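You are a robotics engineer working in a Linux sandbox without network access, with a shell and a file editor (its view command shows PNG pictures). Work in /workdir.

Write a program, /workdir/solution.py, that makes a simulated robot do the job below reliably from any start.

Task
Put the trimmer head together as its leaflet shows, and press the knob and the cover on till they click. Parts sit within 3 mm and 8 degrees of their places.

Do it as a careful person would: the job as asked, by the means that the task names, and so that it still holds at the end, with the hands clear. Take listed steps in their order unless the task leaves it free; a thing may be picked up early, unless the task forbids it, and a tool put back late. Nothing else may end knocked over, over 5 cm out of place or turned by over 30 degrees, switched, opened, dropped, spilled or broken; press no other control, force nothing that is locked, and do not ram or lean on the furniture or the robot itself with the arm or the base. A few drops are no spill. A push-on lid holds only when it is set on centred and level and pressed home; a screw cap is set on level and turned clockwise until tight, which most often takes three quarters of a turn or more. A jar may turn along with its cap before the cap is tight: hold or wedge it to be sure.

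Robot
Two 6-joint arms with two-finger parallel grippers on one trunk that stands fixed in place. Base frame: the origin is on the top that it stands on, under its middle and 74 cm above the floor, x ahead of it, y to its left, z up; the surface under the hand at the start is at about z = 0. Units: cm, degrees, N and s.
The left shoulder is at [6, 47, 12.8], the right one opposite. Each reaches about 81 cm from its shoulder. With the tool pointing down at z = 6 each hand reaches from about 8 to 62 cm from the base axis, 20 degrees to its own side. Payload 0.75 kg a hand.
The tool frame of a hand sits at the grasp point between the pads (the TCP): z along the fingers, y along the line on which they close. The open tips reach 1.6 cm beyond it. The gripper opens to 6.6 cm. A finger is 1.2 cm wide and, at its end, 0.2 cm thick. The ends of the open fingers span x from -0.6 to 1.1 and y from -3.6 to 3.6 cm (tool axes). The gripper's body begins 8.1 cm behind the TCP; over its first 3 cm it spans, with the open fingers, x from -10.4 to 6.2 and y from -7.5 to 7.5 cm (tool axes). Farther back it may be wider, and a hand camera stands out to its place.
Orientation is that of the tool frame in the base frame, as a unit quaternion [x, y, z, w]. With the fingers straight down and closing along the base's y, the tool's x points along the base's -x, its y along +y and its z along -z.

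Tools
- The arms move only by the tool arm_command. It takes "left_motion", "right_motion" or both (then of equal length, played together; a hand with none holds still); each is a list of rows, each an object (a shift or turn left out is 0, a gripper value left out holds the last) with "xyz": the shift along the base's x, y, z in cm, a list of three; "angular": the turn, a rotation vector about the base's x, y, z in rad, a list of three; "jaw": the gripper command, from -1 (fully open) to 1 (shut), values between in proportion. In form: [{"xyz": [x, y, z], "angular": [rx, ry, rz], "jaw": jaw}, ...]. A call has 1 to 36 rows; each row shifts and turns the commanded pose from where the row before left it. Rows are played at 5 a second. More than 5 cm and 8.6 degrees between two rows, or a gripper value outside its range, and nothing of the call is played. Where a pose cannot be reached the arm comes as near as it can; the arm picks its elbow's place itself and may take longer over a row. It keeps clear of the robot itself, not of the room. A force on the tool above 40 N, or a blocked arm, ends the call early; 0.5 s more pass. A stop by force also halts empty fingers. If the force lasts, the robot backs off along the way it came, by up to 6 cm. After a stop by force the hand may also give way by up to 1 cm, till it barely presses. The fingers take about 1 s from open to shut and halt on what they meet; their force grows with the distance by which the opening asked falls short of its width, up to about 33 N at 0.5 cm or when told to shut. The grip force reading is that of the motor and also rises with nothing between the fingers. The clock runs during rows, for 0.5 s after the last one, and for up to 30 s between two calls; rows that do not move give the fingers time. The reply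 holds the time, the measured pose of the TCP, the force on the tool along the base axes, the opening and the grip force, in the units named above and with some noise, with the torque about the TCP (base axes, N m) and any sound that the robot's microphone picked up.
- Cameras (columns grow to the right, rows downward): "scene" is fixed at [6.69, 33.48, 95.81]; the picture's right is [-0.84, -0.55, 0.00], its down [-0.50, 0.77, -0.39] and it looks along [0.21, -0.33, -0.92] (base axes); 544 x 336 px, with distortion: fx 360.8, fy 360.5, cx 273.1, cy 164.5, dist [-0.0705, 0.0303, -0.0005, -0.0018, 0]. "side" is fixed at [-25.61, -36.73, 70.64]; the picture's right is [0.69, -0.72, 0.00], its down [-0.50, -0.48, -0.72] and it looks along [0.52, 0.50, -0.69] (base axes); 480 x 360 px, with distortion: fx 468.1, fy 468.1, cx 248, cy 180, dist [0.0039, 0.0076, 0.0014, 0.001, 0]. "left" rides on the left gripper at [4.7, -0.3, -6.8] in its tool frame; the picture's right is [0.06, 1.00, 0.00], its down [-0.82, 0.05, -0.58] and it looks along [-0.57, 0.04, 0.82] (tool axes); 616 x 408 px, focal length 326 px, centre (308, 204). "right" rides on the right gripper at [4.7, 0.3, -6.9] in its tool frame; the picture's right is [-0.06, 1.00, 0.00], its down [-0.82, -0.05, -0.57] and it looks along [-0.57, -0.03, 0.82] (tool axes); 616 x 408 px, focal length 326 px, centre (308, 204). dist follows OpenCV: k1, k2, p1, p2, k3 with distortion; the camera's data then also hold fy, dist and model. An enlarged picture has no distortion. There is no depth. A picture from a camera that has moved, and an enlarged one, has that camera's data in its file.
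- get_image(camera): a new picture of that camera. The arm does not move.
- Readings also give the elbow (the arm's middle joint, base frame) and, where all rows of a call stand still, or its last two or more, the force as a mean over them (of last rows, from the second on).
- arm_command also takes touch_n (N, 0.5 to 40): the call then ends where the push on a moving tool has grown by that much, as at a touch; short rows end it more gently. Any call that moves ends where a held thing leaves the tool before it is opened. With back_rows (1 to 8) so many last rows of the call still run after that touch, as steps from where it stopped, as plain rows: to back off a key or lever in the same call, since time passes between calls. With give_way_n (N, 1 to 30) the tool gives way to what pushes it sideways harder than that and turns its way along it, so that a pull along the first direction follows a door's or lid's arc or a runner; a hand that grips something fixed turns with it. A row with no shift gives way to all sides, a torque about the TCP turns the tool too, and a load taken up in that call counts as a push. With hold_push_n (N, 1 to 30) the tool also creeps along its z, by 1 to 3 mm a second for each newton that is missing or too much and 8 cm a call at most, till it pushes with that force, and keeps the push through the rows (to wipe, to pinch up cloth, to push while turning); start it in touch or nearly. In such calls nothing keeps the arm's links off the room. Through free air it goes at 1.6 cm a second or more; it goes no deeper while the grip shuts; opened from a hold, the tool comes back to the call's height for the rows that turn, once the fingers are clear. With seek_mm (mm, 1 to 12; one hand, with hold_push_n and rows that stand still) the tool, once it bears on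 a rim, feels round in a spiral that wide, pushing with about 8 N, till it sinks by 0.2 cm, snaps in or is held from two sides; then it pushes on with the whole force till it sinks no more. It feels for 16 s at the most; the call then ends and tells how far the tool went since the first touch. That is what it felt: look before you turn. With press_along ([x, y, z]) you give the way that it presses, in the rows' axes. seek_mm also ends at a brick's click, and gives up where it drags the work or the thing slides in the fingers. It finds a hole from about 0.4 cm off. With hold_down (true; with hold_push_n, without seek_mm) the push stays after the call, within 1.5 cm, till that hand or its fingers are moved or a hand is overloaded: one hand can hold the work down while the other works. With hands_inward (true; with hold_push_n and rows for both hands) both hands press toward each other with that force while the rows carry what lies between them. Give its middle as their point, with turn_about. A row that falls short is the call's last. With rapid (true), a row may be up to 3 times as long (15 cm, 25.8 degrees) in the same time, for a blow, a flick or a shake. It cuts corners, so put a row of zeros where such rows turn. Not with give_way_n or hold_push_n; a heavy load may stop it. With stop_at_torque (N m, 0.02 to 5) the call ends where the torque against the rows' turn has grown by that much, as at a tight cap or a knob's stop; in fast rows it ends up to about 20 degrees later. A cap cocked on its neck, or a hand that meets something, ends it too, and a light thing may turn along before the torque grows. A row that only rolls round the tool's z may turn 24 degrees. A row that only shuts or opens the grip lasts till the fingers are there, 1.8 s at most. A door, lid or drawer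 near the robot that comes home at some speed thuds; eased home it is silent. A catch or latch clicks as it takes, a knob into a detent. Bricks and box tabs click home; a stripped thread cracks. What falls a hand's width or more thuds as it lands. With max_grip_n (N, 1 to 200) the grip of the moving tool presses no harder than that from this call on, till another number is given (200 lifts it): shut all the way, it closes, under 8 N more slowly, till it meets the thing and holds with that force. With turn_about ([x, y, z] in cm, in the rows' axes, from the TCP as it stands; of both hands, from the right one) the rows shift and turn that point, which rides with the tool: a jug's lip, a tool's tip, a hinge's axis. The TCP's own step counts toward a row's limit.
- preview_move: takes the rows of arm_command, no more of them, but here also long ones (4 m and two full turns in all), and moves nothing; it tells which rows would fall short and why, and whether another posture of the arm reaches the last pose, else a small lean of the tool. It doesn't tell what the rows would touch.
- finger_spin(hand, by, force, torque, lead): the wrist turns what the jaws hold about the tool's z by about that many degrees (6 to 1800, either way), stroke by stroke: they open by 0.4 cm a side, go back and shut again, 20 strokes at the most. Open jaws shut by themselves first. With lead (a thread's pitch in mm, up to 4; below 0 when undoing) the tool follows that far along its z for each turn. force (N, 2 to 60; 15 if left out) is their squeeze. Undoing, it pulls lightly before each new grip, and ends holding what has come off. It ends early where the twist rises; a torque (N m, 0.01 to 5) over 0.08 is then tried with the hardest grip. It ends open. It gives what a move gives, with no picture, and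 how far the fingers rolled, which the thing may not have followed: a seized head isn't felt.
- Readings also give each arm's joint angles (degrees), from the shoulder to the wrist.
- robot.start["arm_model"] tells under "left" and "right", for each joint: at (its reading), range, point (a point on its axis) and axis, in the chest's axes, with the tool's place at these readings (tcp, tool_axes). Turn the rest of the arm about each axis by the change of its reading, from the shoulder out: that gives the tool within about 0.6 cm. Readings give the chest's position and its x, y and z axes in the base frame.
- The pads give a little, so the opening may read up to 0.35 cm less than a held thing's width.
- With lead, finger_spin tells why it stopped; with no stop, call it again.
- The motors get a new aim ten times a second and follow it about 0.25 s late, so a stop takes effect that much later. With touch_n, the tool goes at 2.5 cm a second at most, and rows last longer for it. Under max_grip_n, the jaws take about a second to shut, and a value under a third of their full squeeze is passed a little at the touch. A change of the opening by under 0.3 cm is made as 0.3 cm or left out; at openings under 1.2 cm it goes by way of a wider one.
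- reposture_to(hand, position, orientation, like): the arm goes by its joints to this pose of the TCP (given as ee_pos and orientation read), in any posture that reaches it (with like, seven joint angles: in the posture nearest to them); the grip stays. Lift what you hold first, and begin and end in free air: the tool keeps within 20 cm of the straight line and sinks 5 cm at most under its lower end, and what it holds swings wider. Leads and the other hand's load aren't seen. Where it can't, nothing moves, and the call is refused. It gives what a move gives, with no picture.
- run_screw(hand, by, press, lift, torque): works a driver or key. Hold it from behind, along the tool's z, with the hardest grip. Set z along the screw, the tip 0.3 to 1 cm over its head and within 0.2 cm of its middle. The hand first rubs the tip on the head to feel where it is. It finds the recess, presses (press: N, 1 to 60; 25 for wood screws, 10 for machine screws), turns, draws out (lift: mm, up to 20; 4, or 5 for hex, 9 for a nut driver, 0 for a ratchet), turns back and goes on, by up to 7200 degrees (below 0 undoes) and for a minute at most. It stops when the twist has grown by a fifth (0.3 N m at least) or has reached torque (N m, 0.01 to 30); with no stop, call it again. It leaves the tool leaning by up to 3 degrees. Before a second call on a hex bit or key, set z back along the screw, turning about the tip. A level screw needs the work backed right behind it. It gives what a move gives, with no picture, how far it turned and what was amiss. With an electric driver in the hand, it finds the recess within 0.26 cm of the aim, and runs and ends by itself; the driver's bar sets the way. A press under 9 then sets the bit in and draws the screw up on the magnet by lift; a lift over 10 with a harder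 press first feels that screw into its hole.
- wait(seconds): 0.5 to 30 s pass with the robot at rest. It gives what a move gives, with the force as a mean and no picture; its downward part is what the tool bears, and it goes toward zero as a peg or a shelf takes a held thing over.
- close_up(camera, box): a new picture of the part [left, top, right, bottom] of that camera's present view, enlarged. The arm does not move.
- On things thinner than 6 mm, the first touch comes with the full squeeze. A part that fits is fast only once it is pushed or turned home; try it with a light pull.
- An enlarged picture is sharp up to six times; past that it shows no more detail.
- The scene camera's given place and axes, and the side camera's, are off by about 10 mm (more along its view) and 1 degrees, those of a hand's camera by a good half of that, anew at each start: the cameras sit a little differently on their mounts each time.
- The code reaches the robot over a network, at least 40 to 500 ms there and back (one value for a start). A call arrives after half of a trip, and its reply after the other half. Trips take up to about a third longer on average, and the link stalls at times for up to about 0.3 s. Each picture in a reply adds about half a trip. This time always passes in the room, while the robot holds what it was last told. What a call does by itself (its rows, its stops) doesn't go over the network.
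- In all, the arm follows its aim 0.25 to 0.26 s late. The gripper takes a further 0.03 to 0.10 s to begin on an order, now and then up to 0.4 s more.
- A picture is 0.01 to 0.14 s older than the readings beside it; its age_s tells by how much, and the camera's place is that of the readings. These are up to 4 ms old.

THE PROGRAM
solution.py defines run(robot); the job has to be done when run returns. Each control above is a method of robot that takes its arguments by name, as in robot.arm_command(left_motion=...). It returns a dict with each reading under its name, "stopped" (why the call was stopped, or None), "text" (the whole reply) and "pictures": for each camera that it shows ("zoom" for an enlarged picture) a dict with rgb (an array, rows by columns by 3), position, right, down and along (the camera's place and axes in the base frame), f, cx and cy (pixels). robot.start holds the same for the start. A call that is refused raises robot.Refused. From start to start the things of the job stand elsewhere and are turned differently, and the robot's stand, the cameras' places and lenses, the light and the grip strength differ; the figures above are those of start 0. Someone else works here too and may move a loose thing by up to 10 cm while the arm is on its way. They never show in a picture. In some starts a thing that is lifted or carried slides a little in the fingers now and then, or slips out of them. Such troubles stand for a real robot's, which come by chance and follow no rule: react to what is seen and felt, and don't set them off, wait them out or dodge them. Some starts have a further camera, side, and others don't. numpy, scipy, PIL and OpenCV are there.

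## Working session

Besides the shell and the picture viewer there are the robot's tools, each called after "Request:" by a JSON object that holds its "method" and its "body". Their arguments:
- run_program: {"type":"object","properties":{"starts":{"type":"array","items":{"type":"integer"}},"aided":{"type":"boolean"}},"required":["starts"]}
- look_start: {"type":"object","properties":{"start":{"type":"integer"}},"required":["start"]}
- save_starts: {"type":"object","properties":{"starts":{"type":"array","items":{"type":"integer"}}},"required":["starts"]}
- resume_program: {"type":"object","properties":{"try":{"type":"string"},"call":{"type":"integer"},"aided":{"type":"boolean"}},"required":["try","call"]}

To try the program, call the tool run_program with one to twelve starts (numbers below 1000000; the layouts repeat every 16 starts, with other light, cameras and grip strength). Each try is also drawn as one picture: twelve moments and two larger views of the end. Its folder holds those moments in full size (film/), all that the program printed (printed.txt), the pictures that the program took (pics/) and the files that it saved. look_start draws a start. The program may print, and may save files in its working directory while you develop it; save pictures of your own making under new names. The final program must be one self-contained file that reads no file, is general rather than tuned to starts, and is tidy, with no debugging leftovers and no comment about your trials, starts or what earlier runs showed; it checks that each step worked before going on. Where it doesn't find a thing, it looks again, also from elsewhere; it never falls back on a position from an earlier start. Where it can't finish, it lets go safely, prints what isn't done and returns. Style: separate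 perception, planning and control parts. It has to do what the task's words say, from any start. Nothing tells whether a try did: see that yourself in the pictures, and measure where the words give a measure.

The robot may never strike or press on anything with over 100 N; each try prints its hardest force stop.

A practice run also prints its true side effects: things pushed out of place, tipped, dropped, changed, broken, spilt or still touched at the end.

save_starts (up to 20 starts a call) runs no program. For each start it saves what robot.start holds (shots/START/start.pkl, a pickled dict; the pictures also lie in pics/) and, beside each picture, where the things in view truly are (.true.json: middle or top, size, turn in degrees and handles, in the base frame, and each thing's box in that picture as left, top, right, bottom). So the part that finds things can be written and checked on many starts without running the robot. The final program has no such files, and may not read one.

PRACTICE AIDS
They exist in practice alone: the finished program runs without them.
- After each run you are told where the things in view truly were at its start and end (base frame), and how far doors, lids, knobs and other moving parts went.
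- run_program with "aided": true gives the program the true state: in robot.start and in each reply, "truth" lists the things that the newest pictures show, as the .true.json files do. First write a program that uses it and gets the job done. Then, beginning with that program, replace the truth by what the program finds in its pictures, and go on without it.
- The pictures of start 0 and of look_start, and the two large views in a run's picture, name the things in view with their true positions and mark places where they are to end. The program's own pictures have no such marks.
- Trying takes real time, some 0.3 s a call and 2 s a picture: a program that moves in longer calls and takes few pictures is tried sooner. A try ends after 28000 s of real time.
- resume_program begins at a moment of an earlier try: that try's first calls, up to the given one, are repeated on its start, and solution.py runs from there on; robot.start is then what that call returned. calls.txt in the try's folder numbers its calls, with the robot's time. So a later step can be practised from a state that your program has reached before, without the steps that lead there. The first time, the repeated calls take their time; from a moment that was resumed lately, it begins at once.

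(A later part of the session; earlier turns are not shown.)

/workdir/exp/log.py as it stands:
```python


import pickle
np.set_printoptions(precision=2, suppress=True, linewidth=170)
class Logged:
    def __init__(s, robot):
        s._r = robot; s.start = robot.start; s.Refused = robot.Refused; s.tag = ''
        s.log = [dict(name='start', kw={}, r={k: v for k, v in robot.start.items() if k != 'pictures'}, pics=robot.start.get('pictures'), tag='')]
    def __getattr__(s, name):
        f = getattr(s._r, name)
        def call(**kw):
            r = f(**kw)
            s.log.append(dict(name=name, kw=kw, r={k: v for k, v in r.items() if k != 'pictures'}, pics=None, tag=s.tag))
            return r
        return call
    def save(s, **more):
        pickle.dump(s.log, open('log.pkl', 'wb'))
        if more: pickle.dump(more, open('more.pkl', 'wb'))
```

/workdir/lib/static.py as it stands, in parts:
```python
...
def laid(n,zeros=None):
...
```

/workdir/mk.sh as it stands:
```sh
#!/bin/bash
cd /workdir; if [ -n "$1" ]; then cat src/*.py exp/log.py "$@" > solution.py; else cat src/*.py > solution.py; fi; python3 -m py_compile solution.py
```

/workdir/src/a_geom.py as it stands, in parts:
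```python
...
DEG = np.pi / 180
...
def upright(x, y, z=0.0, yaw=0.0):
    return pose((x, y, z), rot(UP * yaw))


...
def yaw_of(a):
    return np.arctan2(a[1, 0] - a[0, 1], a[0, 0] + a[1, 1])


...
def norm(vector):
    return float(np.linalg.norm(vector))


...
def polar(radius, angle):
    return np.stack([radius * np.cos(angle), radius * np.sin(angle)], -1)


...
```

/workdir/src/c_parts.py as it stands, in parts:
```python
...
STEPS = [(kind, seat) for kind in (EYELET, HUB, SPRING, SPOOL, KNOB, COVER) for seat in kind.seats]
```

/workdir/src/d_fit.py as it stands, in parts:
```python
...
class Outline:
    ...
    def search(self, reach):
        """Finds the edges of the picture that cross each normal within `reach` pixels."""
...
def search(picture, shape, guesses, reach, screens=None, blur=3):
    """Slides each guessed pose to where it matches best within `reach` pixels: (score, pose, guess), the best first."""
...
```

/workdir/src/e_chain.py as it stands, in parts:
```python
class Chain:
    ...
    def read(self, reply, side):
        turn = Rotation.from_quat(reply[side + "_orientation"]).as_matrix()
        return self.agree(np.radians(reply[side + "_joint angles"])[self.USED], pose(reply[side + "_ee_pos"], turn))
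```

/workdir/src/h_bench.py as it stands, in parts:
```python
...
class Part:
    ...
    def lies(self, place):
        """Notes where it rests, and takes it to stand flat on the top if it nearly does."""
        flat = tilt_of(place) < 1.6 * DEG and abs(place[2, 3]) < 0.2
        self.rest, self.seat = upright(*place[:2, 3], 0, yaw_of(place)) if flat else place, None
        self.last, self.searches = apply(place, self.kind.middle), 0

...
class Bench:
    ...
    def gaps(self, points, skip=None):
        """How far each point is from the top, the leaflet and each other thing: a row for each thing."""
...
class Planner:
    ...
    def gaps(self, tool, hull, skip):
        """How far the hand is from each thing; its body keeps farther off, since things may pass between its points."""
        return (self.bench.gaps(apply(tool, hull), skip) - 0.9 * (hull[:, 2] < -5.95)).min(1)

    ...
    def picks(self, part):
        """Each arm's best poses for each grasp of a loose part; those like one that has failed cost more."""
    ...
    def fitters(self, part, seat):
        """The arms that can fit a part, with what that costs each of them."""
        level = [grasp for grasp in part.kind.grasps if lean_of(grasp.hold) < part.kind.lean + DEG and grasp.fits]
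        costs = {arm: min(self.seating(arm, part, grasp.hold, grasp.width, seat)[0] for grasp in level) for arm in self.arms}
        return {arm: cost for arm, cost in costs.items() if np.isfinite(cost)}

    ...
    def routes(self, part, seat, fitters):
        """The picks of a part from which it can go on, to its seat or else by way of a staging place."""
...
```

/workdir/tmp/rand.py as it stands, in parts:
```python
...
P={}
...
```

View /workdir/runs/042_start2/film.png

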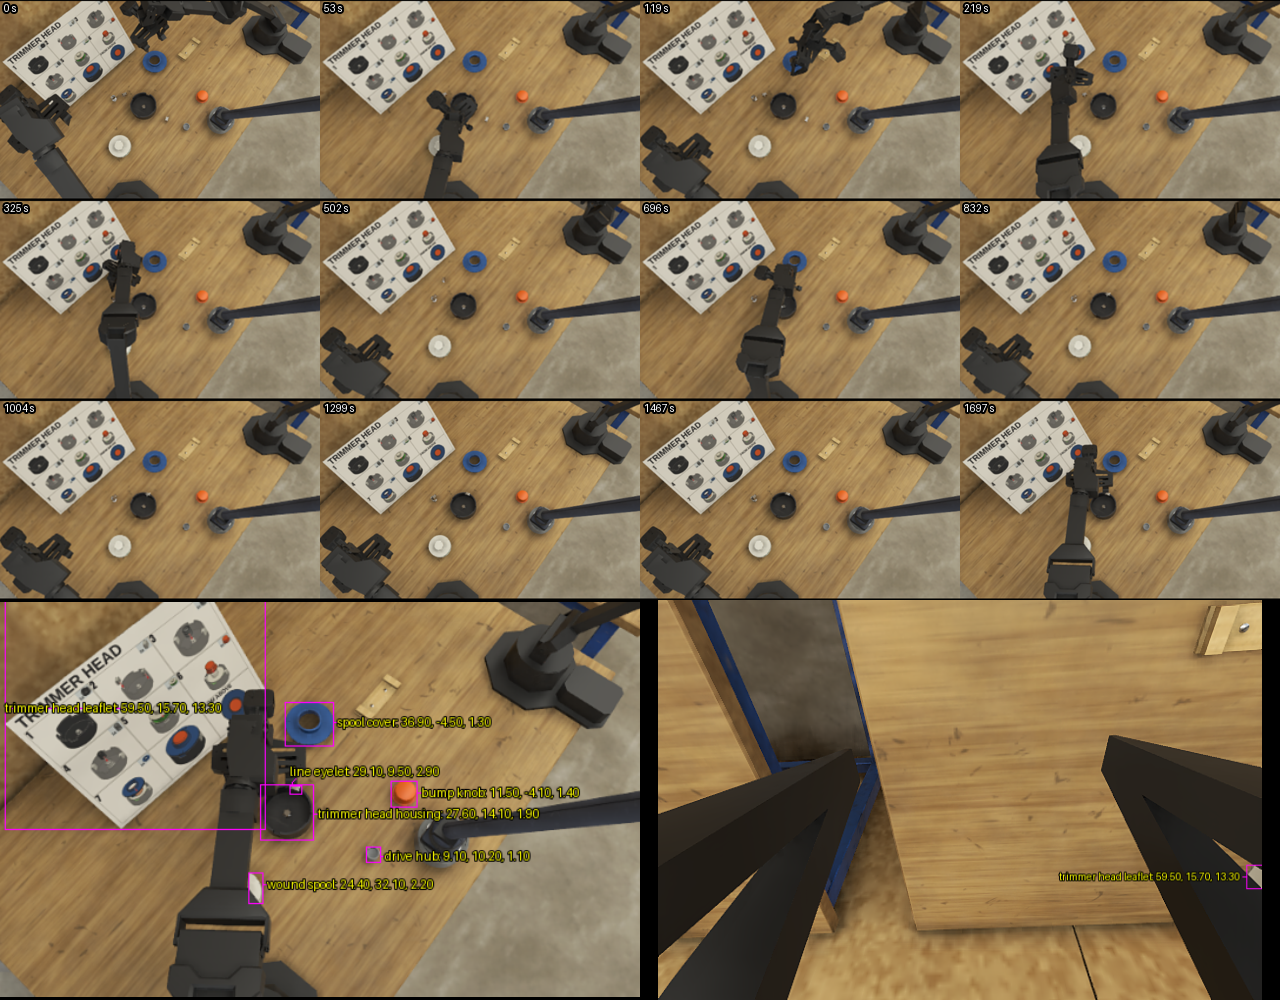

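```bash
cd /workdir && cat > tmp/moves.py <<'EOF'
import glob,re,numpy as np
tot=0
for d in sorted(glob.glob('runs/0[34]*_start*')):
    try: L=open(d+'/notes.txt').read().split('\n')
    except: continue
    n=int(d.split('start')[1]); tot+=1
    for i,l in enumerate(L):
        m=re.search(r'SETBACK the (\w+) is not where it was',l)
        if not m: continue
        k=m.group(1); P=lambda s: np.array(re.search(r'at \[([^\]]*)\]',s).group(1).split(),float)
        f=[s for s in L[:i] if f' {k} ' in s and 'find#' in s][-1]
        before=P(f)-np.array(re.search(r' d \[([^\]]*)\]',f).group(1).split(),float)
        after=next((P(s) for s in L[i:] if re.search(f' {k} (REST|PROP|UNKN) 0.[7-9]',s) and int(re.search(r' n(\d+)',s).group(1))>100),None)
        takes=sum('TAKE' in s for s in L[:i])
        if after is not None and np.linalg.norm(after-before)>1: print(d[5:],n%16,k,'take',takes,l[:6],before[:2].round(0),(after-before)[:2].round(1),round(np.linalg.norm(after-before),1))
print(tot)
EOF
python3 tmp/moves.py | sort -k2,2n
```

```text
124
030_start17 1 hub take 3 [173]  [27. 26.] [ 4.8 -1.5] 5.0
031_start33 1 spool take 6 [287]  [15.  8.] [-0.1  7.6] 7.6
033_start97 1 eyelet take 2 [304]  [48. 16.] [-0.8 -7.3] 7.3
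037_start145 1 eyelet take 1 [133]  [44. 12.] [-2.   9.1] 9.3
037_start161 1 knob take 8 [407]  [ 19. -10.] [-7.2 -4.3] 8.4
037_start177 1 spring take 5 [236]  [26. 12.] [7.2 3.6] 8.1
038_start17 1 cover take 2 [102]  [ 44. -20.] [1.6 8.4] 8.6
032_start50 2 eyelet take 11 [696]  [35. 28.] [-6.5 -7.9] 10.3
032_start50 2 eyelet take 4 [326]  [29. 10.] [ 8.5 15.6] 17.8
032_start50 2 eyelet take 7 [460]  [41. 26.] [-16.9 -13.6] 21.7
032_start50 2 eyelet take 9 [576]  [25. 12.] [10.4 15.6] 18.8
032_start50 2 housing take 5 [428]  [39. 30.] [-0.5 -1.1] 1.3
036_start2 2 housing take 1 [80] S [28. 14.] [-5.1 -6.6] 8.3
039_start18 2 eyelet take 2 [184]  [17. 12.] [0.5 5.3] 5.3
039_start2 2 knob take 9 [474]  [24.  0.] [4.7 4.7] 6.7
042_start2 2 eyelet take 6 [409]  [31. -1.] [ 8.1 19.8] 21.5
032_start51 3 eyelet take 1 [126]  [23. -9.] [ 7.9 -1.7] 8.0
030_start20 4 eyelet take 1 [96] S [17.  1.] [8.  4.6] 9.2
032_start52 4 eyelet take 1 [95] S [17.  1.] [-2.6 -8.4] 8.8
035_start100 4 knob take 6 [311]  [ 18. -18.] [4.5 2.4] 5.1
036_start4 4 spool take 4 [152]  [22. 33.] [-7.5 -3.3] 8.2
039_start20 4 spring take 5 [308]  [32. 19.] [-6.  -6.2] 8.6
034_start53 5 spool take 6 [308]  [31. 19.] [5.4 2.2] 5.8
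039_start5 5 eyelet take 1 [112]  [21. 30.] [-13.2   4.4] 14.0
040_start213 5 eyelet take 2 [157]  [ 8. 34.] [-9.2 -3. ] 9.7
042_start5 5 eyelet take 1 [109]  [21. 29.] [-8.7 -4.2] 9.6
040_start214 6 knob take 7 [365]  [30.  1.] [-6.2  1.8] 6.4
030_start23 7 eyelet take 2 [136]  [17. 10.] [-5.1 -5. ] 7.1
036_start7 7 eyelet take 8 [409]  [27. -4.] [-8.4 -4.3] 9.5
042_start8 8 eyelet take 1 [72] S [21.  4.] [11.8 24.9] 27.6
035_start105 9 eyelet take 4 [212]  [27. -3.] [ 0.1 -5.4] 5.4
040_start217 9 eyelet take 3 [219]  [24. 23.] [-5.9 -2.4] 6.4
032_start58 10 eyelet take 2 [111]  [19. 10.] [4.3 8.8] 9.8
036_start10 10 spring take 9 [412]  [ 12. -13.] [4.5 5.9] 7.5
033_start59 11 knob take 6 [380]  [ 22. -10.] [5.6 4.9] 7.4
036_start11 11 hub take 2 [113]  [23. 31.] [9.4 3.3] 9.9
037_start187 11 eyelet take 1 [135]  [12. 30.] [ 2.7 -5.1] 5.8
032_start60 12 eyelet take 3 [190]  [34. -1.] [ 1.9 17.3] 17.4
032_start60 12 hub take 9 [1295] [33. 20.] [2.2 0.3] 2.2
039_start12 12 hub take 4 [315]  [15. 19.] [1.8 6.7] 6.9
039_start28 12 spring take 5 [335]  [32. -7.] [-7.6 -4.6] 8.9
042_start12 12 eyelet take 5 [253]  [33. -7.] [-8.7 13.1] 15.8
035_start109 13 hub take 4 [322]  [15.  7.] [ 3.3 -5.1] 6.1
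038_start14 14 spool take 2 [200]  [37. 26.] [1.3 6.8] 7.0
030_start31 15 eyelet take 1 [96] S [ 32. -10.] [5.8 1.6] 6.0
```

```bash
cd /workdir && cat tmp/nat.py; cat > tmp/mover.py <<'EOF'
exec(open('/workdir/lib/static.py').read())
for n in range(int(sys.argv[1]),16,2):
    sc=laid(n); b=sc.bench; P=sc.planner
    fit0=P.fitters(b.parts[-1],STEPS[-1][1])
    for idx,part in enumerate(b.parts):
        if part.rest is None: continue
        home=part.rest; tot=0; bad=[]
        for d,a in itertools.product((6.2,8.8),np.arange(10)*36*DEG):
            xy=home[:2,3]+polar(d,a)
            if b.gaps(np.array([[*xy,0.1],[*xy,1.2]]),part)[1:].min()<part.kind.radius+0.8: continue
            tot+=1
            easy=any(22<norm(xy-arm.chain.shoulder[:2])<48 and abs(np.arctan2(*(xy-arm.chain.shoulder[:2])[::-1]))<62*DEG for arm in sc.arms)
            if easy and b.gaps(np.array([[*xy,0.1],[*xy,1.2]]),part)[1:].min()>part.kind.radius+4: continue
            part.lies(upright(*xy,0,yaw_of(home)+np.random.uniform(-.3,.3)))
            if part is b.housing: ok=bool(P.fitters(b.parts[1],STEPS[0][1])) or next(P.routes(part,None,dict.fromkeys(sc.arms,0)),None) is not None
            else: ok=bool(P.picks(part))
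            if not ok: bad.append(xy.round(0))
            part.lies(home)
        if bad: print(n,part.kind.name,home[:2,3],len(bad),'/',tot,*bad,flush=True)
        if 2<idx: part.rest=None; part.seat=STEPS[idx-1][1]
        if idx==2:
            for k in(1,2): b.parts[k].rest=None; b.parts[k].seat=STEPS[k-1][1]
EOF
(python3 tmp/mover.py 0 > tmp/mv0.txt 2>&1 &) ; timeout 560 python3 tmp/mover.py 1 > tmp/mv1.txt 2>&1; sleep 10; cat tmp/mv0.txt tmp/mv1.txt
```

```text
import sys
src=open('/workdir/tmp/rand.py').read().split("if __name__")[0]
exec(src)
for n in range(16):
    s=laid(n)
    if s.bench.missing: print(n,'missing',[p.kind.name for p in s.bench.missing]); continue
    ok,out=simulate(s); print(n,'ok  ' if ok else 'FAIL',' '.join(out),flush=True)
5 eyelet [ 7.3 33.9] 2 / 12 [ 1. 34.] [-2. 34.]
9 eyelet [ 12.5 -17.2] 1 / 13 [10. -9.]
9 spool [ 8.4 17.8] 2 / 20 [-0. 18.] [ 1. 13.]
9 cover [  3.3 -29.9] 4 / 12 [ -2. -26.] [ -3. -30.] [ -4. -25.] [ -6. -30.]
15 knob [ 5.1 11.6] 3 / 14 [-1. 12.] [-2. 17.] [-4. 12.]
15 cover [  6.1 -28.8] 2 / 12 [ -0. -29.] [ -3. -29.]
```

```bash
cd /workdir && cat src/a_geom.py src/b_shape.py src/d_fit.py
```

```text
"""Puts a string trimmer's head together: two eyelets, hub, spring, spool, knob and cover, in that order.

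The parts are found by fitting models of their edges to the hand cameras' pictures. The housing serves to calibrate
the arms. A planner chooses the arm and the grasp for each part, and has it set down on the way where no one arm can
both take and fit it. Each step is checked, and taken up again if it went wrong.
"""

import itertools
import re
from functools import cached_property, lru_cache, partial

import cv2
import numpy as np
from scipy.spatial.distance import cdist
from scipy.spatial.transform import Rotation

# ----------------------------------------------------------------------------
# Geometry: poses are 4 x 4 matrices, lengths are cm, angles are rad
# ----------------------------------------------------------------------------

DEG = np.pi / 180
UP = np.array([0.0, 0.0, 1.0])


def rot(vector):
    return cv2.Rodrigues(np.asarray(vector, float).reshape(3, 1))[0]


def rotvec(matrix):
    return Rotation.from_matrix(matrix).as_rotvec()


def pose(place=(0, 0, 0), turn=None):
    out = np.eye(4)
    out[:3, 3] = place
    if turn is not None:
        out[:3, :3] = turn
    return out


def upright(x, y, z=0.0, yaw=0.0):
    return pose((x, y, z), rot(UP * yaw))


def raised(a, height):
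    return pose(UP * height) @ a


def inv(a):
    return pose(-a[:3, :3].T @ a[:3, 3], a[:3, :3].T)


def apply(a, points):
    return np.asarray(points, float) @ a[:3, :3].T + a[:3, 3]


def twist(six):
    return pose(six[:3], rot(six[3:]))


def untwist(a):
    return np.r_[a[:3, 3], rotvec(a[:3, :3])]


def yaw_of(a):
    return np.arctan2(a[1, 0] - a[0, 1], a[0, 0] + a[1, 1])


def tilt_of(a):
    return np.arccos(np.clip(a[2, 2], -1, 1))


def lean_of(tool):
    return np.pi - tilt_of(tool)


def wrap(angle, period=2 * np.pi):
    return (angle + period / 2) % period - period / 2


def norm(vector):
    return float(np.linalg.norm(vector))


def unit(vector):
    vector = np.asarray(vector, float)
    return vector / np.maximum(np.linalg.norm(vector, axis=-1, keepdims=True), 1e-12)


def polar(radius, angle):
    return np.stack([radius * np.cos(angle), radius * np.sin(angle)], -1)


def lifted(points, z):
    points = np.asarray(points, float)
    return np.column_stack([points, np.broadcast_to(z, len(points))])


def squared_up(matrix):
    u, _, v = np.linalg.svd(matrix)
    return u @ v


def gap(a, b):
    """The shift and the turn, in the outer frame's axes, that take pose a to pose b."""
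    return np.r_[b[:3, 3] - a[:3, 3], rotvec(b[:3, :3] @ a[:3, :3].T)]


def adjoint(a):
    """Carries a twist from a pose's own frame to the outer one."""
    out = np.zeros((6, 6))
    out[:3, :3] = out[3:, 3:] = a[:3, :3]
    out[:3, 3:] = np.cross(a[:3, 3], a[:3, :3].T).T
    return out


# ----------------------------------------------------------------------------
# Models of the parts and of the hand
# ----------------------------------------------------------------------------

class Shape:
    """A solid as a camera sees it: creases, round flanks, and faces that hide things."""

    def __init__(self):
        self.creases = np.zeros((0, 2, 3))
        self.flanks, self.wires = [], []
        self.faces = np.zeros((0, 3, 3))

    def line(self, points, closed=False):
        points = np.asarray(points, float)
        if closed:
            points = np.vstack([points, points[:1]])
        self.creases = np.vstack([self.creases, np.stack([points[:-1], points[1:]], 1)])

    def strip(self, a, b, closed=False):
        a, b = np.asarray(a, float), np.asarray(b, float)
        if closed:
            a, b = np.vstack([a, a[:1]]), np.vstack([b, b[:1]])
        self.faces = np.vstack([self.faces, np.stack([a[:-1], a[1:], b[1:]], 1),
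                                np.stack([a[:-1], b[1:], b[:-1]], 1)])

    def prism(self, foot, top, lines=True, corners=None):
        """A convex solid between two outlines."""
        foot, top = np.asarray(foot, float), np.asarray(top, float)
        self.strip(foot, top, closed=True)
        for outline in (foot, top):
            self.strip(outline[1:], outline[[0] * (len(outline) - 1)])
            if lines:
                self.line(outline, closed=True)
        if lines:
            for k in range(len(foot)) if corners is None else corners:
                self.line([foot[k], top[k]])

    def box(self, low, high, lines=True):
        outline = [(low[0], low[1]), (high[0], low[1]), (high[0], high[1]), (low[0], high[1])]
        self.prism(lifted(outline, low[2]), lifted(outline, high[2]), lines)

    def ring(self, radius, z):
        self.line(lifted(polar(radius, np.arange(72) * 5 * DEG), z), closed=True)

    def turned(self, profile, rings, flanks=()):
        """A solid of revolution from (radius, z) points; rings and flanks index into them."""
        around = np.arange(36) * 10 * DEG
        circles = [lifted(polar(r, around), z) for r, z in profile]
        for a, b in zip(circles, circles[1:]):
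            self.strip(a, b, closed=True)
        for k in rings:
            self.ring(*profile[k])
        self.flanks += [(*profile[k], *profile[k + 1]) for k in flanks]

    def wire(self, points, radius):
        """A round wire that runs about level."""
        self.wires.append((points, radius))
        across = unit(np.cross(np.gradient(points, axis=0), UP))
        lines = [points + 0.9 * radius * way for way in (across, UP, -across, -UP, across)]
        for a, b in zip(lines, lines[1:]):
            self.strip(a, b)

    def add(self, other, place):
        """Takes in another shape; one with round flanks must share this one's axis."""
        self.creases = np.vstack([self.creases, apply(place, other.creases)])
        self.faces = np.vstack([self.faces, apply(place, other.faces)])
        self.wires += [(apply(place, points), radius) for points, radius in other.wires]
        self.flanks += [(r0, z0 + place[2, 3], r1, z1 + place[2, 3]) for r0, z0, r1, z1 in other.flanks]

    def segments(self, eye):
        """The creases and the outlines of the round faces, for an eye in the shape's frame."""
        out = [self.creases]
        for points, radius in self.wires:
            across = radius * unit(np.cross(np.gradient(points, axis=0), points - eye))
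            out += [np.stack([line[:-1], line[1:]], 1) for line in (points + across, points - across)]
        away, bearing = np.hypot(eye[0], eye[1]), np.arctan2(eye[1], eye[0])
        for r0, z0, r1, z1 in self.flanks:
            ratio = (r0 + (r1 - r0) * (eye[2] - z0) / (z1 - z0)) / max(away, 1e-6)
            spread = np.arccos(np.clip(ratio, -1, 1))
            for angle in (bearing + spread, bearing - spread):
                foot = np.r_[polar(r0, angle), z0]
                out.append([[foot, np.r_[polar(r1, angle), z1] if abs(ratio) < 1 else foot]])
        return np.concatenate(out)


# ----------------------------------------------------------------------------
# Perception: fitting models to pictures, and calibrating the arms by them
# ----------------------------------------------------------------------------

class Picture:
    """A camera picture with its projection and its gradients."""

    PAD = 160

    def __init__(self, data):
        self.rgb = data["rgb"]
        self.focal = np.array([data["f"], data.get("fy", data["f"])], float)
        self.centre = np.array([data["cx"], data["cy"]], float) - 0.5
        self.dist = np.asarray(data["dist"], float) if "dist" in data else None
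        self.size = np.array(self.rgb.shape[1::-1])
        self.told = pose(data["position"], squared_up(np.column_stack([data["right"], data["down"], data["along"]])))

    def project(self, points):
        """Pixels of points given in the camera's frame."""
        points = np.asarray(points, float)
        flat = points[..., :2] / np.maximum(points[..., 2:], 0.1)
        if self.dist is not None:
            r2 = np.minimum((flat ** 2).sum(-1, keepdims=True), 1.5)
            flat = flat * (1 + self.dist[0] * r2 + self.dist[1] * r2 ** 2)
        return flat * self.focal + self.centre

    def rays(self, pixels):
        flat = (np.asarray(pixels, float) - self.centre) / self.focal
        if self.dist is not None:
            bent = flat
            for _ in range(6):
                r2 = (flat ** 2).sum(-1, keepdims=True)
                flat = bent / (1 + self.dist[0] * r2 + self.dist[1] * r2 ** 2)
        return np.concatenate([flat, np.ones_like(flat[..., :1])], -1)

    def inside(self, pixels, margin=0):
        return ((pixels >= margin) & (pixels <= self.size - 1 - margin)).all(-1)

    @cached_property
    def tone(self):
        """Brightness and two colour differences, on a scale that favours the dark."""
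        root = np.sqrt(self.rgb.astype(np.float32) + 6) * 16
        mix = np.float32([[0.3, 0.5, 0.2], [0.5, 0, -0.5], [-0.25, 0.5, -0.25]])
        return cv2.GaussianBlur(cv2.transform(root, mix), (0, 0), 0.8)

    def colours(self, pixels, image=None):
        pixels = np.asarray(pixels, np.float32)
        shape = pixels.shape[:-1]
        pixels = pixels.reshape(len(pixels), -1, 2)
        image = self.tone if image is None else image
        out = cv2.remap(image, pixels, None, cv2.INTER_LINEAR, borderMode=cv2.BORDER_REPLICATE)
        return out.reshape(*shape, -1)


@lru_cache(maxsize=2)
def edge_maps(picture, blur):
    """The strength of a picture's sharp edges in each of eight directions, widened by `blur` pixels and padded."""
    sharp = cv2.GaussianBlur(picture.tone, (0, 0), 0.9) - cv2.GaussianBlur(picture.tone, (0, 0), 4.0)
    gx, gy = (cv2.Sobel(sharp, cv2.CV_32F, *d, scale=0.125) for d in ((1, 0), (0, 1)))
    xx, yy, xy = (gx * gx).sum(2), (gy * gy).sum(2), (gx * gy).sum(2)
    strength = np.hypot(xx - yy, 2 * xy)
    strength /= strength + max(0.5, 8 * float(np.median(strength)))
    angle = np.arctan2(2 * xy, xx - yy) / 2
    disc = cv2.getStructuringElement(cv2.MORPH_ELLIPSE, (2 * blur + 1,) * 2)
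    maps = (cv2.dilate(strength * np.cos(angle - k * np.pi / 8) ** 8, disc) for k in range(8))
    return [np.pad(cv2.GaussianBlur(edges, (0, 0), 0.5 + blur / 2), Picture.PAD) for edges in maps]


def hidden(points, faces, slack=0.06):
    """Which points lie behind a face; all are given in the camera's frame."""
    out, faces = np.zeros(len(points), bool), faces[(faces[:, :, 2] > 0.5).all(1)]
    if not len(faces) or not len(points):
        return out
    sides = np.cross(faces, np.roll(faces, -1, 1))
    volume = np.einsum("ij,ij->i", sides[:, 0], faces[:, 2])
    keep = np.abs(volume) > 1e-7
    sides = (sides[keep] / volume[keep, None, None]).astype(np.float32)
    corners, spots = (faces[keep, :, :2] / faces[keep, :, 2:]).T, points[:, :2] / np.maximum(points[:, 2:], 0.1)
    low, high, count = corners.min(1), corners.max(1), int(np.sqrt(len(points) / 80)) + 1
    for strip in np.array_split(np.argsort(spots[:, 0]), count):
        for tile in np.array_split(strip[np.argsort(spots[strip, 1])], count):
            near = ((low <= spots[tile].max(0)[:, None]) & (high >= spots[tile].min(0)[:, None])).all(0)
            here = points[tile].astype(np.float32)
            a, b, c = (here @ sides[near, k].T for k in range(3))
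            out[tile] = ((a >= 0) & (b >= 0) & (c >= 0) & (a + b + c > 1 + slack / here[:, 2:])).any(1)
    return out


class Outline:
    """Points on the edges of a shape that a picture should show, with the shape at `place`."""

    def __init__(self, picture, shape, place, screens=None, spacing=5.0):
        segments = shape.segments(inv(place)[:3, 3])
        ends = apply(place, segments)
        pixels = picture.project(ends)
        length = np.linalg.norm(pixels[:, 1] - pixels[:, 0], axis=1)
        length = np.minimum(length, 3000) * (ends[:, :, 2] > 1).all(1)
        run = np.r_[0, np.cumsum(length)]
        at = np.arange(spacing / 2, run[-1], spacing)
        index = np.searchsorted(run, at, "right") - 1
        share = ((at - run[index]) / length[index])[:, None]
        points = segments[index, 0] * (1 - share) + segments[index, 1] * share
        along = unit(pixels[index, 1] - pixels[index, 0])
        normals = along[:, ::-1] * (1, -1)
        seen = apply(place, points)
        keep = np.flatnonzero(picture.inside(picture.project(seen), 3))
        keep = keep[~hidden(seen[keep], apply(place, shape.faces))]
        if screens is not None and len(screens):
            step = np.column_stack([normals[keep], np.zeros(len(keep))])
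            step *= 4 * seen[keep, 2:] / picture.focal[0]
            both = hidden(np.vstack([seen[keep] + step, seen[keep] - step]), screens, 0.1)
            keep = keep[~both.reshape(2, -1).any(0)]
        self.picture, self.index, self.share = picture, index[keep], share[keep]
        self.points, self.normals = points[keep], normals[keep]
        self.pixels = picture.project(seen[keep])

    def __len__(self):
        return len(self.points)

    @property
    def weights(self):
        """Each point's share of the outline; edges that fall on one line in the picture count once."""
        apart = cdist(self.pixels, self.pixels, "sqeuclidean").astype(np.float32)
        weights = 1 / np.exp(-apart / 24).sum(1)
        return weights / weights.sum()

    def search(self, reach):
        """Finds the edges of the picture that cross each normal within `reach` pixels."""
        steps = np.arange(-int(reach) - 4, int(reach) + 5)
        line = self.pixels[:, None] + steps[:, None] * self.normals[:, None]
        along = (self.normals[:, ::-1] * (1, -1))[:, None]
        profile = sum(self.picture.colours(line + k * along) for k in (-3, -1.5, 0, 1.5, 3)) / 5
        slope = np.linalg.norm(profile[:, 2:] - profile[:, :-2], axis=2) / 2
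        before, here, after = slope[:, 2:-4], slope[:, 3:-3], slope[:, 4:-2]
        peak = (here > before) & (here >= after)
        bend = np.minimum(before - 2 * here + after, -1e-6)
        self.offsets = steps[4:-4] + np.clip((before - after) / (2 * bend), -0.5, 0.5)
        sharp = np.maximum(here - np.minimum(slope[:, :-6], slope[:, 6:]), 0) ** 2
        self.strengths = peak * sharp / (sharp + 2.0) * (1 + np.log1p(here / 4))

    def misses(self, place, sigma):
        """Each point's way to its edge in pixels, and how much to trust that."""
        moved = self.picture.project(apply(place, self.points)) - self.pixels
        gaps = self.offsets - (moved * self.normals).sum(1, keepdims=True)
        weights = self.strengths * np.exp(-0.5 * (gaps / sigma) ** 2)
        total = weights.sum(1)
        return (weights * gaps).sum(1) / (total + 1e-9), total / (total + 0.35)

    def jacobian(self, place):
        """The points' motion along their normals for a twist in the shape's frame."""
        seen = apply(place, self.points)
        pull = self.normals * self.picture.focal / seen[:, 2:]
        pull = np.column_stack([pull, -(pull * seen[:, :2]).sum(1) / seen[:, 2]]) @ place[:3, :3]
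        return np.column_stack([pull, np.cross(self.points, pull)])

    def best_shift(self, reach, blur):
        """The shift in the picture at which the most edges match, and their share."""
        reach = int(min(reach, Picture.PAD))
        maps = edge_maps(self.picture, blur)
        which = np.round(np.arctan2(self.normals[:, 1], self.normals[:, 0]) * 8 / np.pi)
        total = np.zeros((2 * reach + 1,) * 2, np.float32)
        corners = np.round(self.pixels).astype(int) + Picture.PAD - reach
        for (u, v), k, weight in zip(corners, which.astype(int) % 8, self.weights):
            total += weight * maps[k][v:v + 2 * reach + 1, u:u + 2 * reach + 1]
        v, u = np.unravel_index(total.argmax(), total.shape)
        return np.array([u, v]) - reach, total[v, u]


def slid(picture, place, shift, pivot):
    """The pose that shows the same view of a shape, `shift` pixels farther in the picture."""
    a = unit(apply(place, pivot))
    b = unit(picture.rays(picture.project(apply(place, pivot)) + shift))
    return pose(turn=rot(np.cross(a, b))) @ place


class Fit:
    """A shape's pose in a camera's frame, with the share of its edges that the pictures bear out."""

    def __init__(self, place, share, count, information):
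        self.place, self.share, self.count, self.information = place, share, count, information
        self.found = self.picture = self.kind = None

    @property
    def evidence(self):
        """By how many edge points the picture speaks for the fit."""
        return (self.share - 0.5) * self.count


def fit_edges(picture, shape, place, prior, stiffness, screens=None):
    """Moves a shape onto the edges of a picture, while a spring of this stiffness draws it to `prior`."""
    information = stiffness
    for sigma in (5, 3, 2, 1.2):
        outline = Outline(picture, shape, place, screens)
        if len(outline) < 8:
            return Fit(place, 0.0, 0, stiffness)
        outline.search(3 * sigma + 2)
        for _ in range(8):
            miss, trust = outline.misses(place, sigma)
            jacobian = outline.jacobian(place)
            weighted = jacobian.T * (trust / (2.0 + sigma ** 2))
            information = stiffness + weighted @ jacobian
            pull = stiffness @ untwist(inv(place) @ prior) + weighted @ miss
            place = place @ twist(1.3 * np.linalg.solve(information, pull))
    return Fit(place, float(outline.misses(place, 1.2)[1] @ outline.weights), len(outline), information)


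def search(picture, shape, guesses, reach, screens=None, blur=3):
    """Slides each guessed pose to where it matches best within `reach` pixels: (score, pose, guess), the best first."""
    found = []
    for guess in guesses:
        outline = Outline(picture, shape, guess, screens, spacing=7)
        if len(outline) >= 8:
            shift, score = outline.best_shift(reach, blur)
            found.append((score, slid(picture, guess, shift, outline.points.mean(0)), guess))
    return sorted(found, key=lambda entry: -entry[0])


def turned_match(picture, shape, place, screens, degrees):
    return Outline(picture, shape, place @ upright(0, 0, 0, degrees * DEG), screens, spacing=4).best_shift(0, 2)[1]


def any_spin(match):
    """The turn in degrees at which a shape's edges match best; half a turn more only if that is clearly better."""
    rough = max(range(-90, 90, 5), key=match)
    return max((rough + half + k for half in (0, 180) for k in range(-5, 6)), key=lambda turn: match(turn) - 0.012 * (turn > 92))


def small_spin(match):
    """The small turn in degrees at which a shape's few marks stand out; none if they are out of sight."""
    turns = np.arange(-18, 19) * 1.5
    matches = np.array([match(turn) for turn in turns])
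    peaks = matches[3:-3] - np.maximum(matches[:-6], matches[6:])
    return turns[3 + peaks.argmax()] if peaks.max() > 0.007 else 0.0
```

```bash
cd /workdir && cat src/f_survey.py; ./mk.sh; python3 - <<'EOF'
import ast,re,collections
s=open('/workdir/solution.py').read(); t=ast.parse(s)
words=collections.Counter(re.findall(r'[A-Za-z_]\w*',s))
for n in ast.walk(t):
    if isinstance(n,(ast.FunctionDef,ast.ClassDef)) and words[n.name]<2: print('unused',n.name)
loads={n.attr for n in ast.walk(t) if isinstance(n,ast.Attribute) and isinstance(n.ctx,ast.Load)}
print('stored only',{n.attr for n in ast.walk(t) if isinstance(n,ast.Attribute) and isinstance(n.ctx,ast.Store)}-loads)
nl={n.id for n in ast.walk(t) if isinstance(n,ast.Name) and isinstance(n.ctx,ast.Load)}|loads
print('names',{n.id for n in ast.walk(t) if isinstance(n,ast.Name) and isinstance(n.ctx,ast.Store)}-nl)
for f in ast.walk(t):
    if isinstance(f,ast.FunctionDef):
        used={n.id for n in ast.walk(f) if isinstance(n,ast.Name) and isinstance(n.ctx,ast.Load)}
        for a in f.args.args:
            if a.arg not in used and a.arg!='self': print('arg',f.name,a.arg)
        for n in ast.walk(f):
            if isinstance(n,ast.Name) and isinstance(n.ctx,ast.Store) and n.id not in used and n.id!='_': print('local',f.name,n.id)
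L=s.split('\n'); print(len(L),collections.Counter(min(len(l)//5*5,140) for l in L if len(l)>119))
EOF
```

```text
class Stay:
    """The housing, for as long as it rests in one place."""

    SPREAD = np.array([3, 3, 0.01, 0.001, 0.001, 1])

    def __init__(self, place):
        self.place = place

    @property
    def level(self):
        return upright(*self.place[:2, 3], 0, yaw_of(self.place))


class Calibration:
    """How one arm and its camera differ from what the readings tell."""

    SPREAD = np.r_[np.radians([1.5, 0.7, 0.7, 3, 3, 3]), [0.25] * 3, [0.4 * DEG] * 3, [0.5] * 3, [0.5 * DEG] * 3]

    def __init__(self, chain, mount):
        self.chain, self.given_mount = chain, mount
        self.set(np.zeros(18))

    def set(self, values):
        self.values, self.zeros = values, values[:6]
        foot = pose(self.chain.shoulder)
        self.stand = foot @ twist(values[6:12]) @ inv(foot)
        self.mount = self.given_mount @ twist(values[12:])

    def tool(self, angles):
        return self.stand @ self.chain.at(angles + self.zeros)

    def angles(self, tool):
        """The readings at which the tool truly has a pose, or None."""
        angles = self.chain.solve(inv(self.stand) @ tool)
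        return None if angles is None else angles - self.zeros

    def eye(self, angles):
        """The camera's pose, and its twist in the base frame for each calibration value."""
        tool, points, axes = self.chain.forward(angles + self.zeros)
        eye = self.stand @ tool @ self.mount
        joints = adjoint(self.stand) @ np.vstack([np.cross(points, axes).T, axes.T])
        return eye, np.hstack([joints, adjoint(pose(self.chain.shoulder)), adjoint(eye)])


class Survey:
    """Adjusts the arms' calibrations and the parts' poses to all that the hand cameras have seen."""

    FLOOR = np.diag(np.r_[[0.03] * 3, [0.003] * 3] ** 2)

    def __init__(self, calibrations):
        self.calibrations, self.sightings = calibrations, []

    def add(self, calibration, angles, fit, stay=None):
        """Takes in a sighting of a resting part or, with no stay, of the hand's own fingers."""
        weight = np.linalg.inv(np.linalg.inv(fit.information) + self.FLOOR * (1 if stay else 3))
        self.sightings.append((calibration, angles, fit.place, weight, stay))
        self.adjust()

    def merge(self, old, new):
        """Takes two stays to be one, if the part can't have been moved between them; tells whether it did."""
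        flip = min(HOUSING.alike, key=lambda alike: norm(gap(old.place @ alike, new.place)[3:]))
        apart = gap(old.place @ flip, new.place)
        if norm(apart[:3]) > 3 or norm(apart[3:]) > 10 * DEG:
            return False
        turn = adjoint(flip)
        self.sightings = [(calibration, angles, seen @ flip, turn.T @ weight @ turn, new) if stay is old else
                          (calibration, angles, seen, weight, stay)
                          for calibration, angles, seen, weight, stay in self.sightings]
        self.adjust(8)
        return True

    def adjust(self, rounds=3):
        stays = list(dict.fromkeys(s[4] for s in self.sightings if s[4]))
        first = 18 * len(self.calibrations)
        slots = {c: np.arange(18) + 18 * k for k, c in enumerate(self.calibrations)}
        slots.update({s: np.arange(6) + first + 6 * k for k, s in enumerate(stays)})
        for _ in range(rounds):
            priors = [(-c.values, c.SPREAD) for c in self.calibrations]
            priors += [(untwist(inv(s.place) @ s.level), s.SPREAD) for s in stays]
            misses, spreads = map(np.concatenate, zip(*priors))
            stiffness, pull = np.diag(spreads ** -2.0), misses * spreads ** -2.0
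            for calibration, angles, seen, weight, stay in self.sightings:
                if stay:
                    eye, motion = calibration.eye(angles)
                    miss = untwist(inv(stay.place) @ eye @ seen)
                    jacobian = np.hstack([-adjoint(inv(stay.place)) @ motion, np.eye(6)])
                    index = np.r_[slots[calibration], slots[stay]]
                else:
                    miss = untwist(calibration.mount @ seen)
                    jacobian, index = -adjoint(calibration.mount), slots[calibration][12:]
                weighted = jacobian.T @ weight / (1 + miss @ weight @ miss / 40)
                stiffness[np.ix_(index, index)] += weighted @ jacobian
                pull[index] += weighted @ miss
            step = np.linalg.solve(stiffness, pull)
            for calibration in self.calibrations:
                calibration.set(calibration.values + step[slots[calibration]])
            for stay in stays:
                stay.place = stay.place @ twist(step[slots[stay]])
unused __len__
stored only {'limits', 'index'}
names {'_'}
1976 Counter({120: 18, 125: 8, 130: 3})
```

```bash
cd /workdir; ls; wc -l src/*.py; cat mk.sh; grep -n "box\b" src/*.py | head -30; grep -n "limits" src/*.py; grep -n "\.index\|\.share" src/*.py; grep -n "wrap(" src/*.py
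```

```text
__pycache__
exp
lib
mk.sh
pics
runs
shots
show.py
solution.py
src
start0
tmp
  114 src/a_geom.py
   85 src/b_shape.py
  227 src/c_parts.py
  235 src/d_fit.py
   68 src/e_chain.py
  100 src/f_survey.py
  210 src/g_sight.py
  276 src/h_bench.py
  189 src/i_arm.py
  241 src/j_scout.py
  230 src/k_job.py
 1975 total
#!/bin/bash
cd /workdir; if [ -n "$1" ]; then cat src/*.py exp/log.py "$@" > solution.py; else cat src/*.py > solution.py; fi; python3 -m py_compile solution.py
src/b_shape.py:40:    def box(self, low, high, lines=True):
src/g_sight.py:55:        box = [int(round(value)) for value in (*corner, *(corner + size))]
src/g_sight.py:56:        return Picture(self.robot.close_up(camera=self.side, box=box)["pictures"]["zoom"])
src/e_chain.py:14:        self.limits = np.radians(model["range"])[self.USED]
src/d_fit.py:115:        self.picture, self.index, self.share = picture, index[keep], share[keep]
src/d_fit.py:182:        self.place, self.share, self.count, self.information = place, share, count, information
src/d_fit.py:188:        return (self.share - 0.5) * self.count
src/g_sight.py:64:                   key=lambda fit: fit.share)
src/g_sight.py:83:        fit = max(fits, key=lambda fit: fit.share, default=Fit(guesses[0], 0.0, 0, np.eye(6)))
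src/g_sight.py:84:        if any_turn and kind.period and kind.radius > 3 and fit.share > 0.3:
src/g_sight.py:103:        fit = best(fit for fit in fits(Kind.standing, RESTING) if fit.share > CERTAIN)
src/g_sight.py:104:        if fit is None or fit.share < 0.72:
src/g_sight.py:107:            other = best(fit for fit in odd if fit.share > CERTAIN + 0.02)
src/j_scout.py:113:        return fit if fit.share > 0.62 and fit.count > 100 else None
src/j_scout.py:183:        fits = [fit for fit in fits if fit and fit.share > CERTAIN and fit.count >= ENOUGH
src/j_scout.py:211:                if fit.share > SURE and sight.agree(part.kind, part.place, fit.found):
src/j_scout.py:226:        if fit.share > SURE:
src/j_scout.py:228:        return fit.share > SURE
src/j_scout.py:237:        fit = slid_fit if slid_fit.share > fit.share + 0.04 else fit
src/j_scout.py:238:        if fit.share < SURE - 0.1:
src/a_geom.py:77:def wrap(angle, period=2 * np.pi):
src/i_arm.py:92:            path.append(blend if angles is None else blend + wrap(angles - zeros - blend))
```

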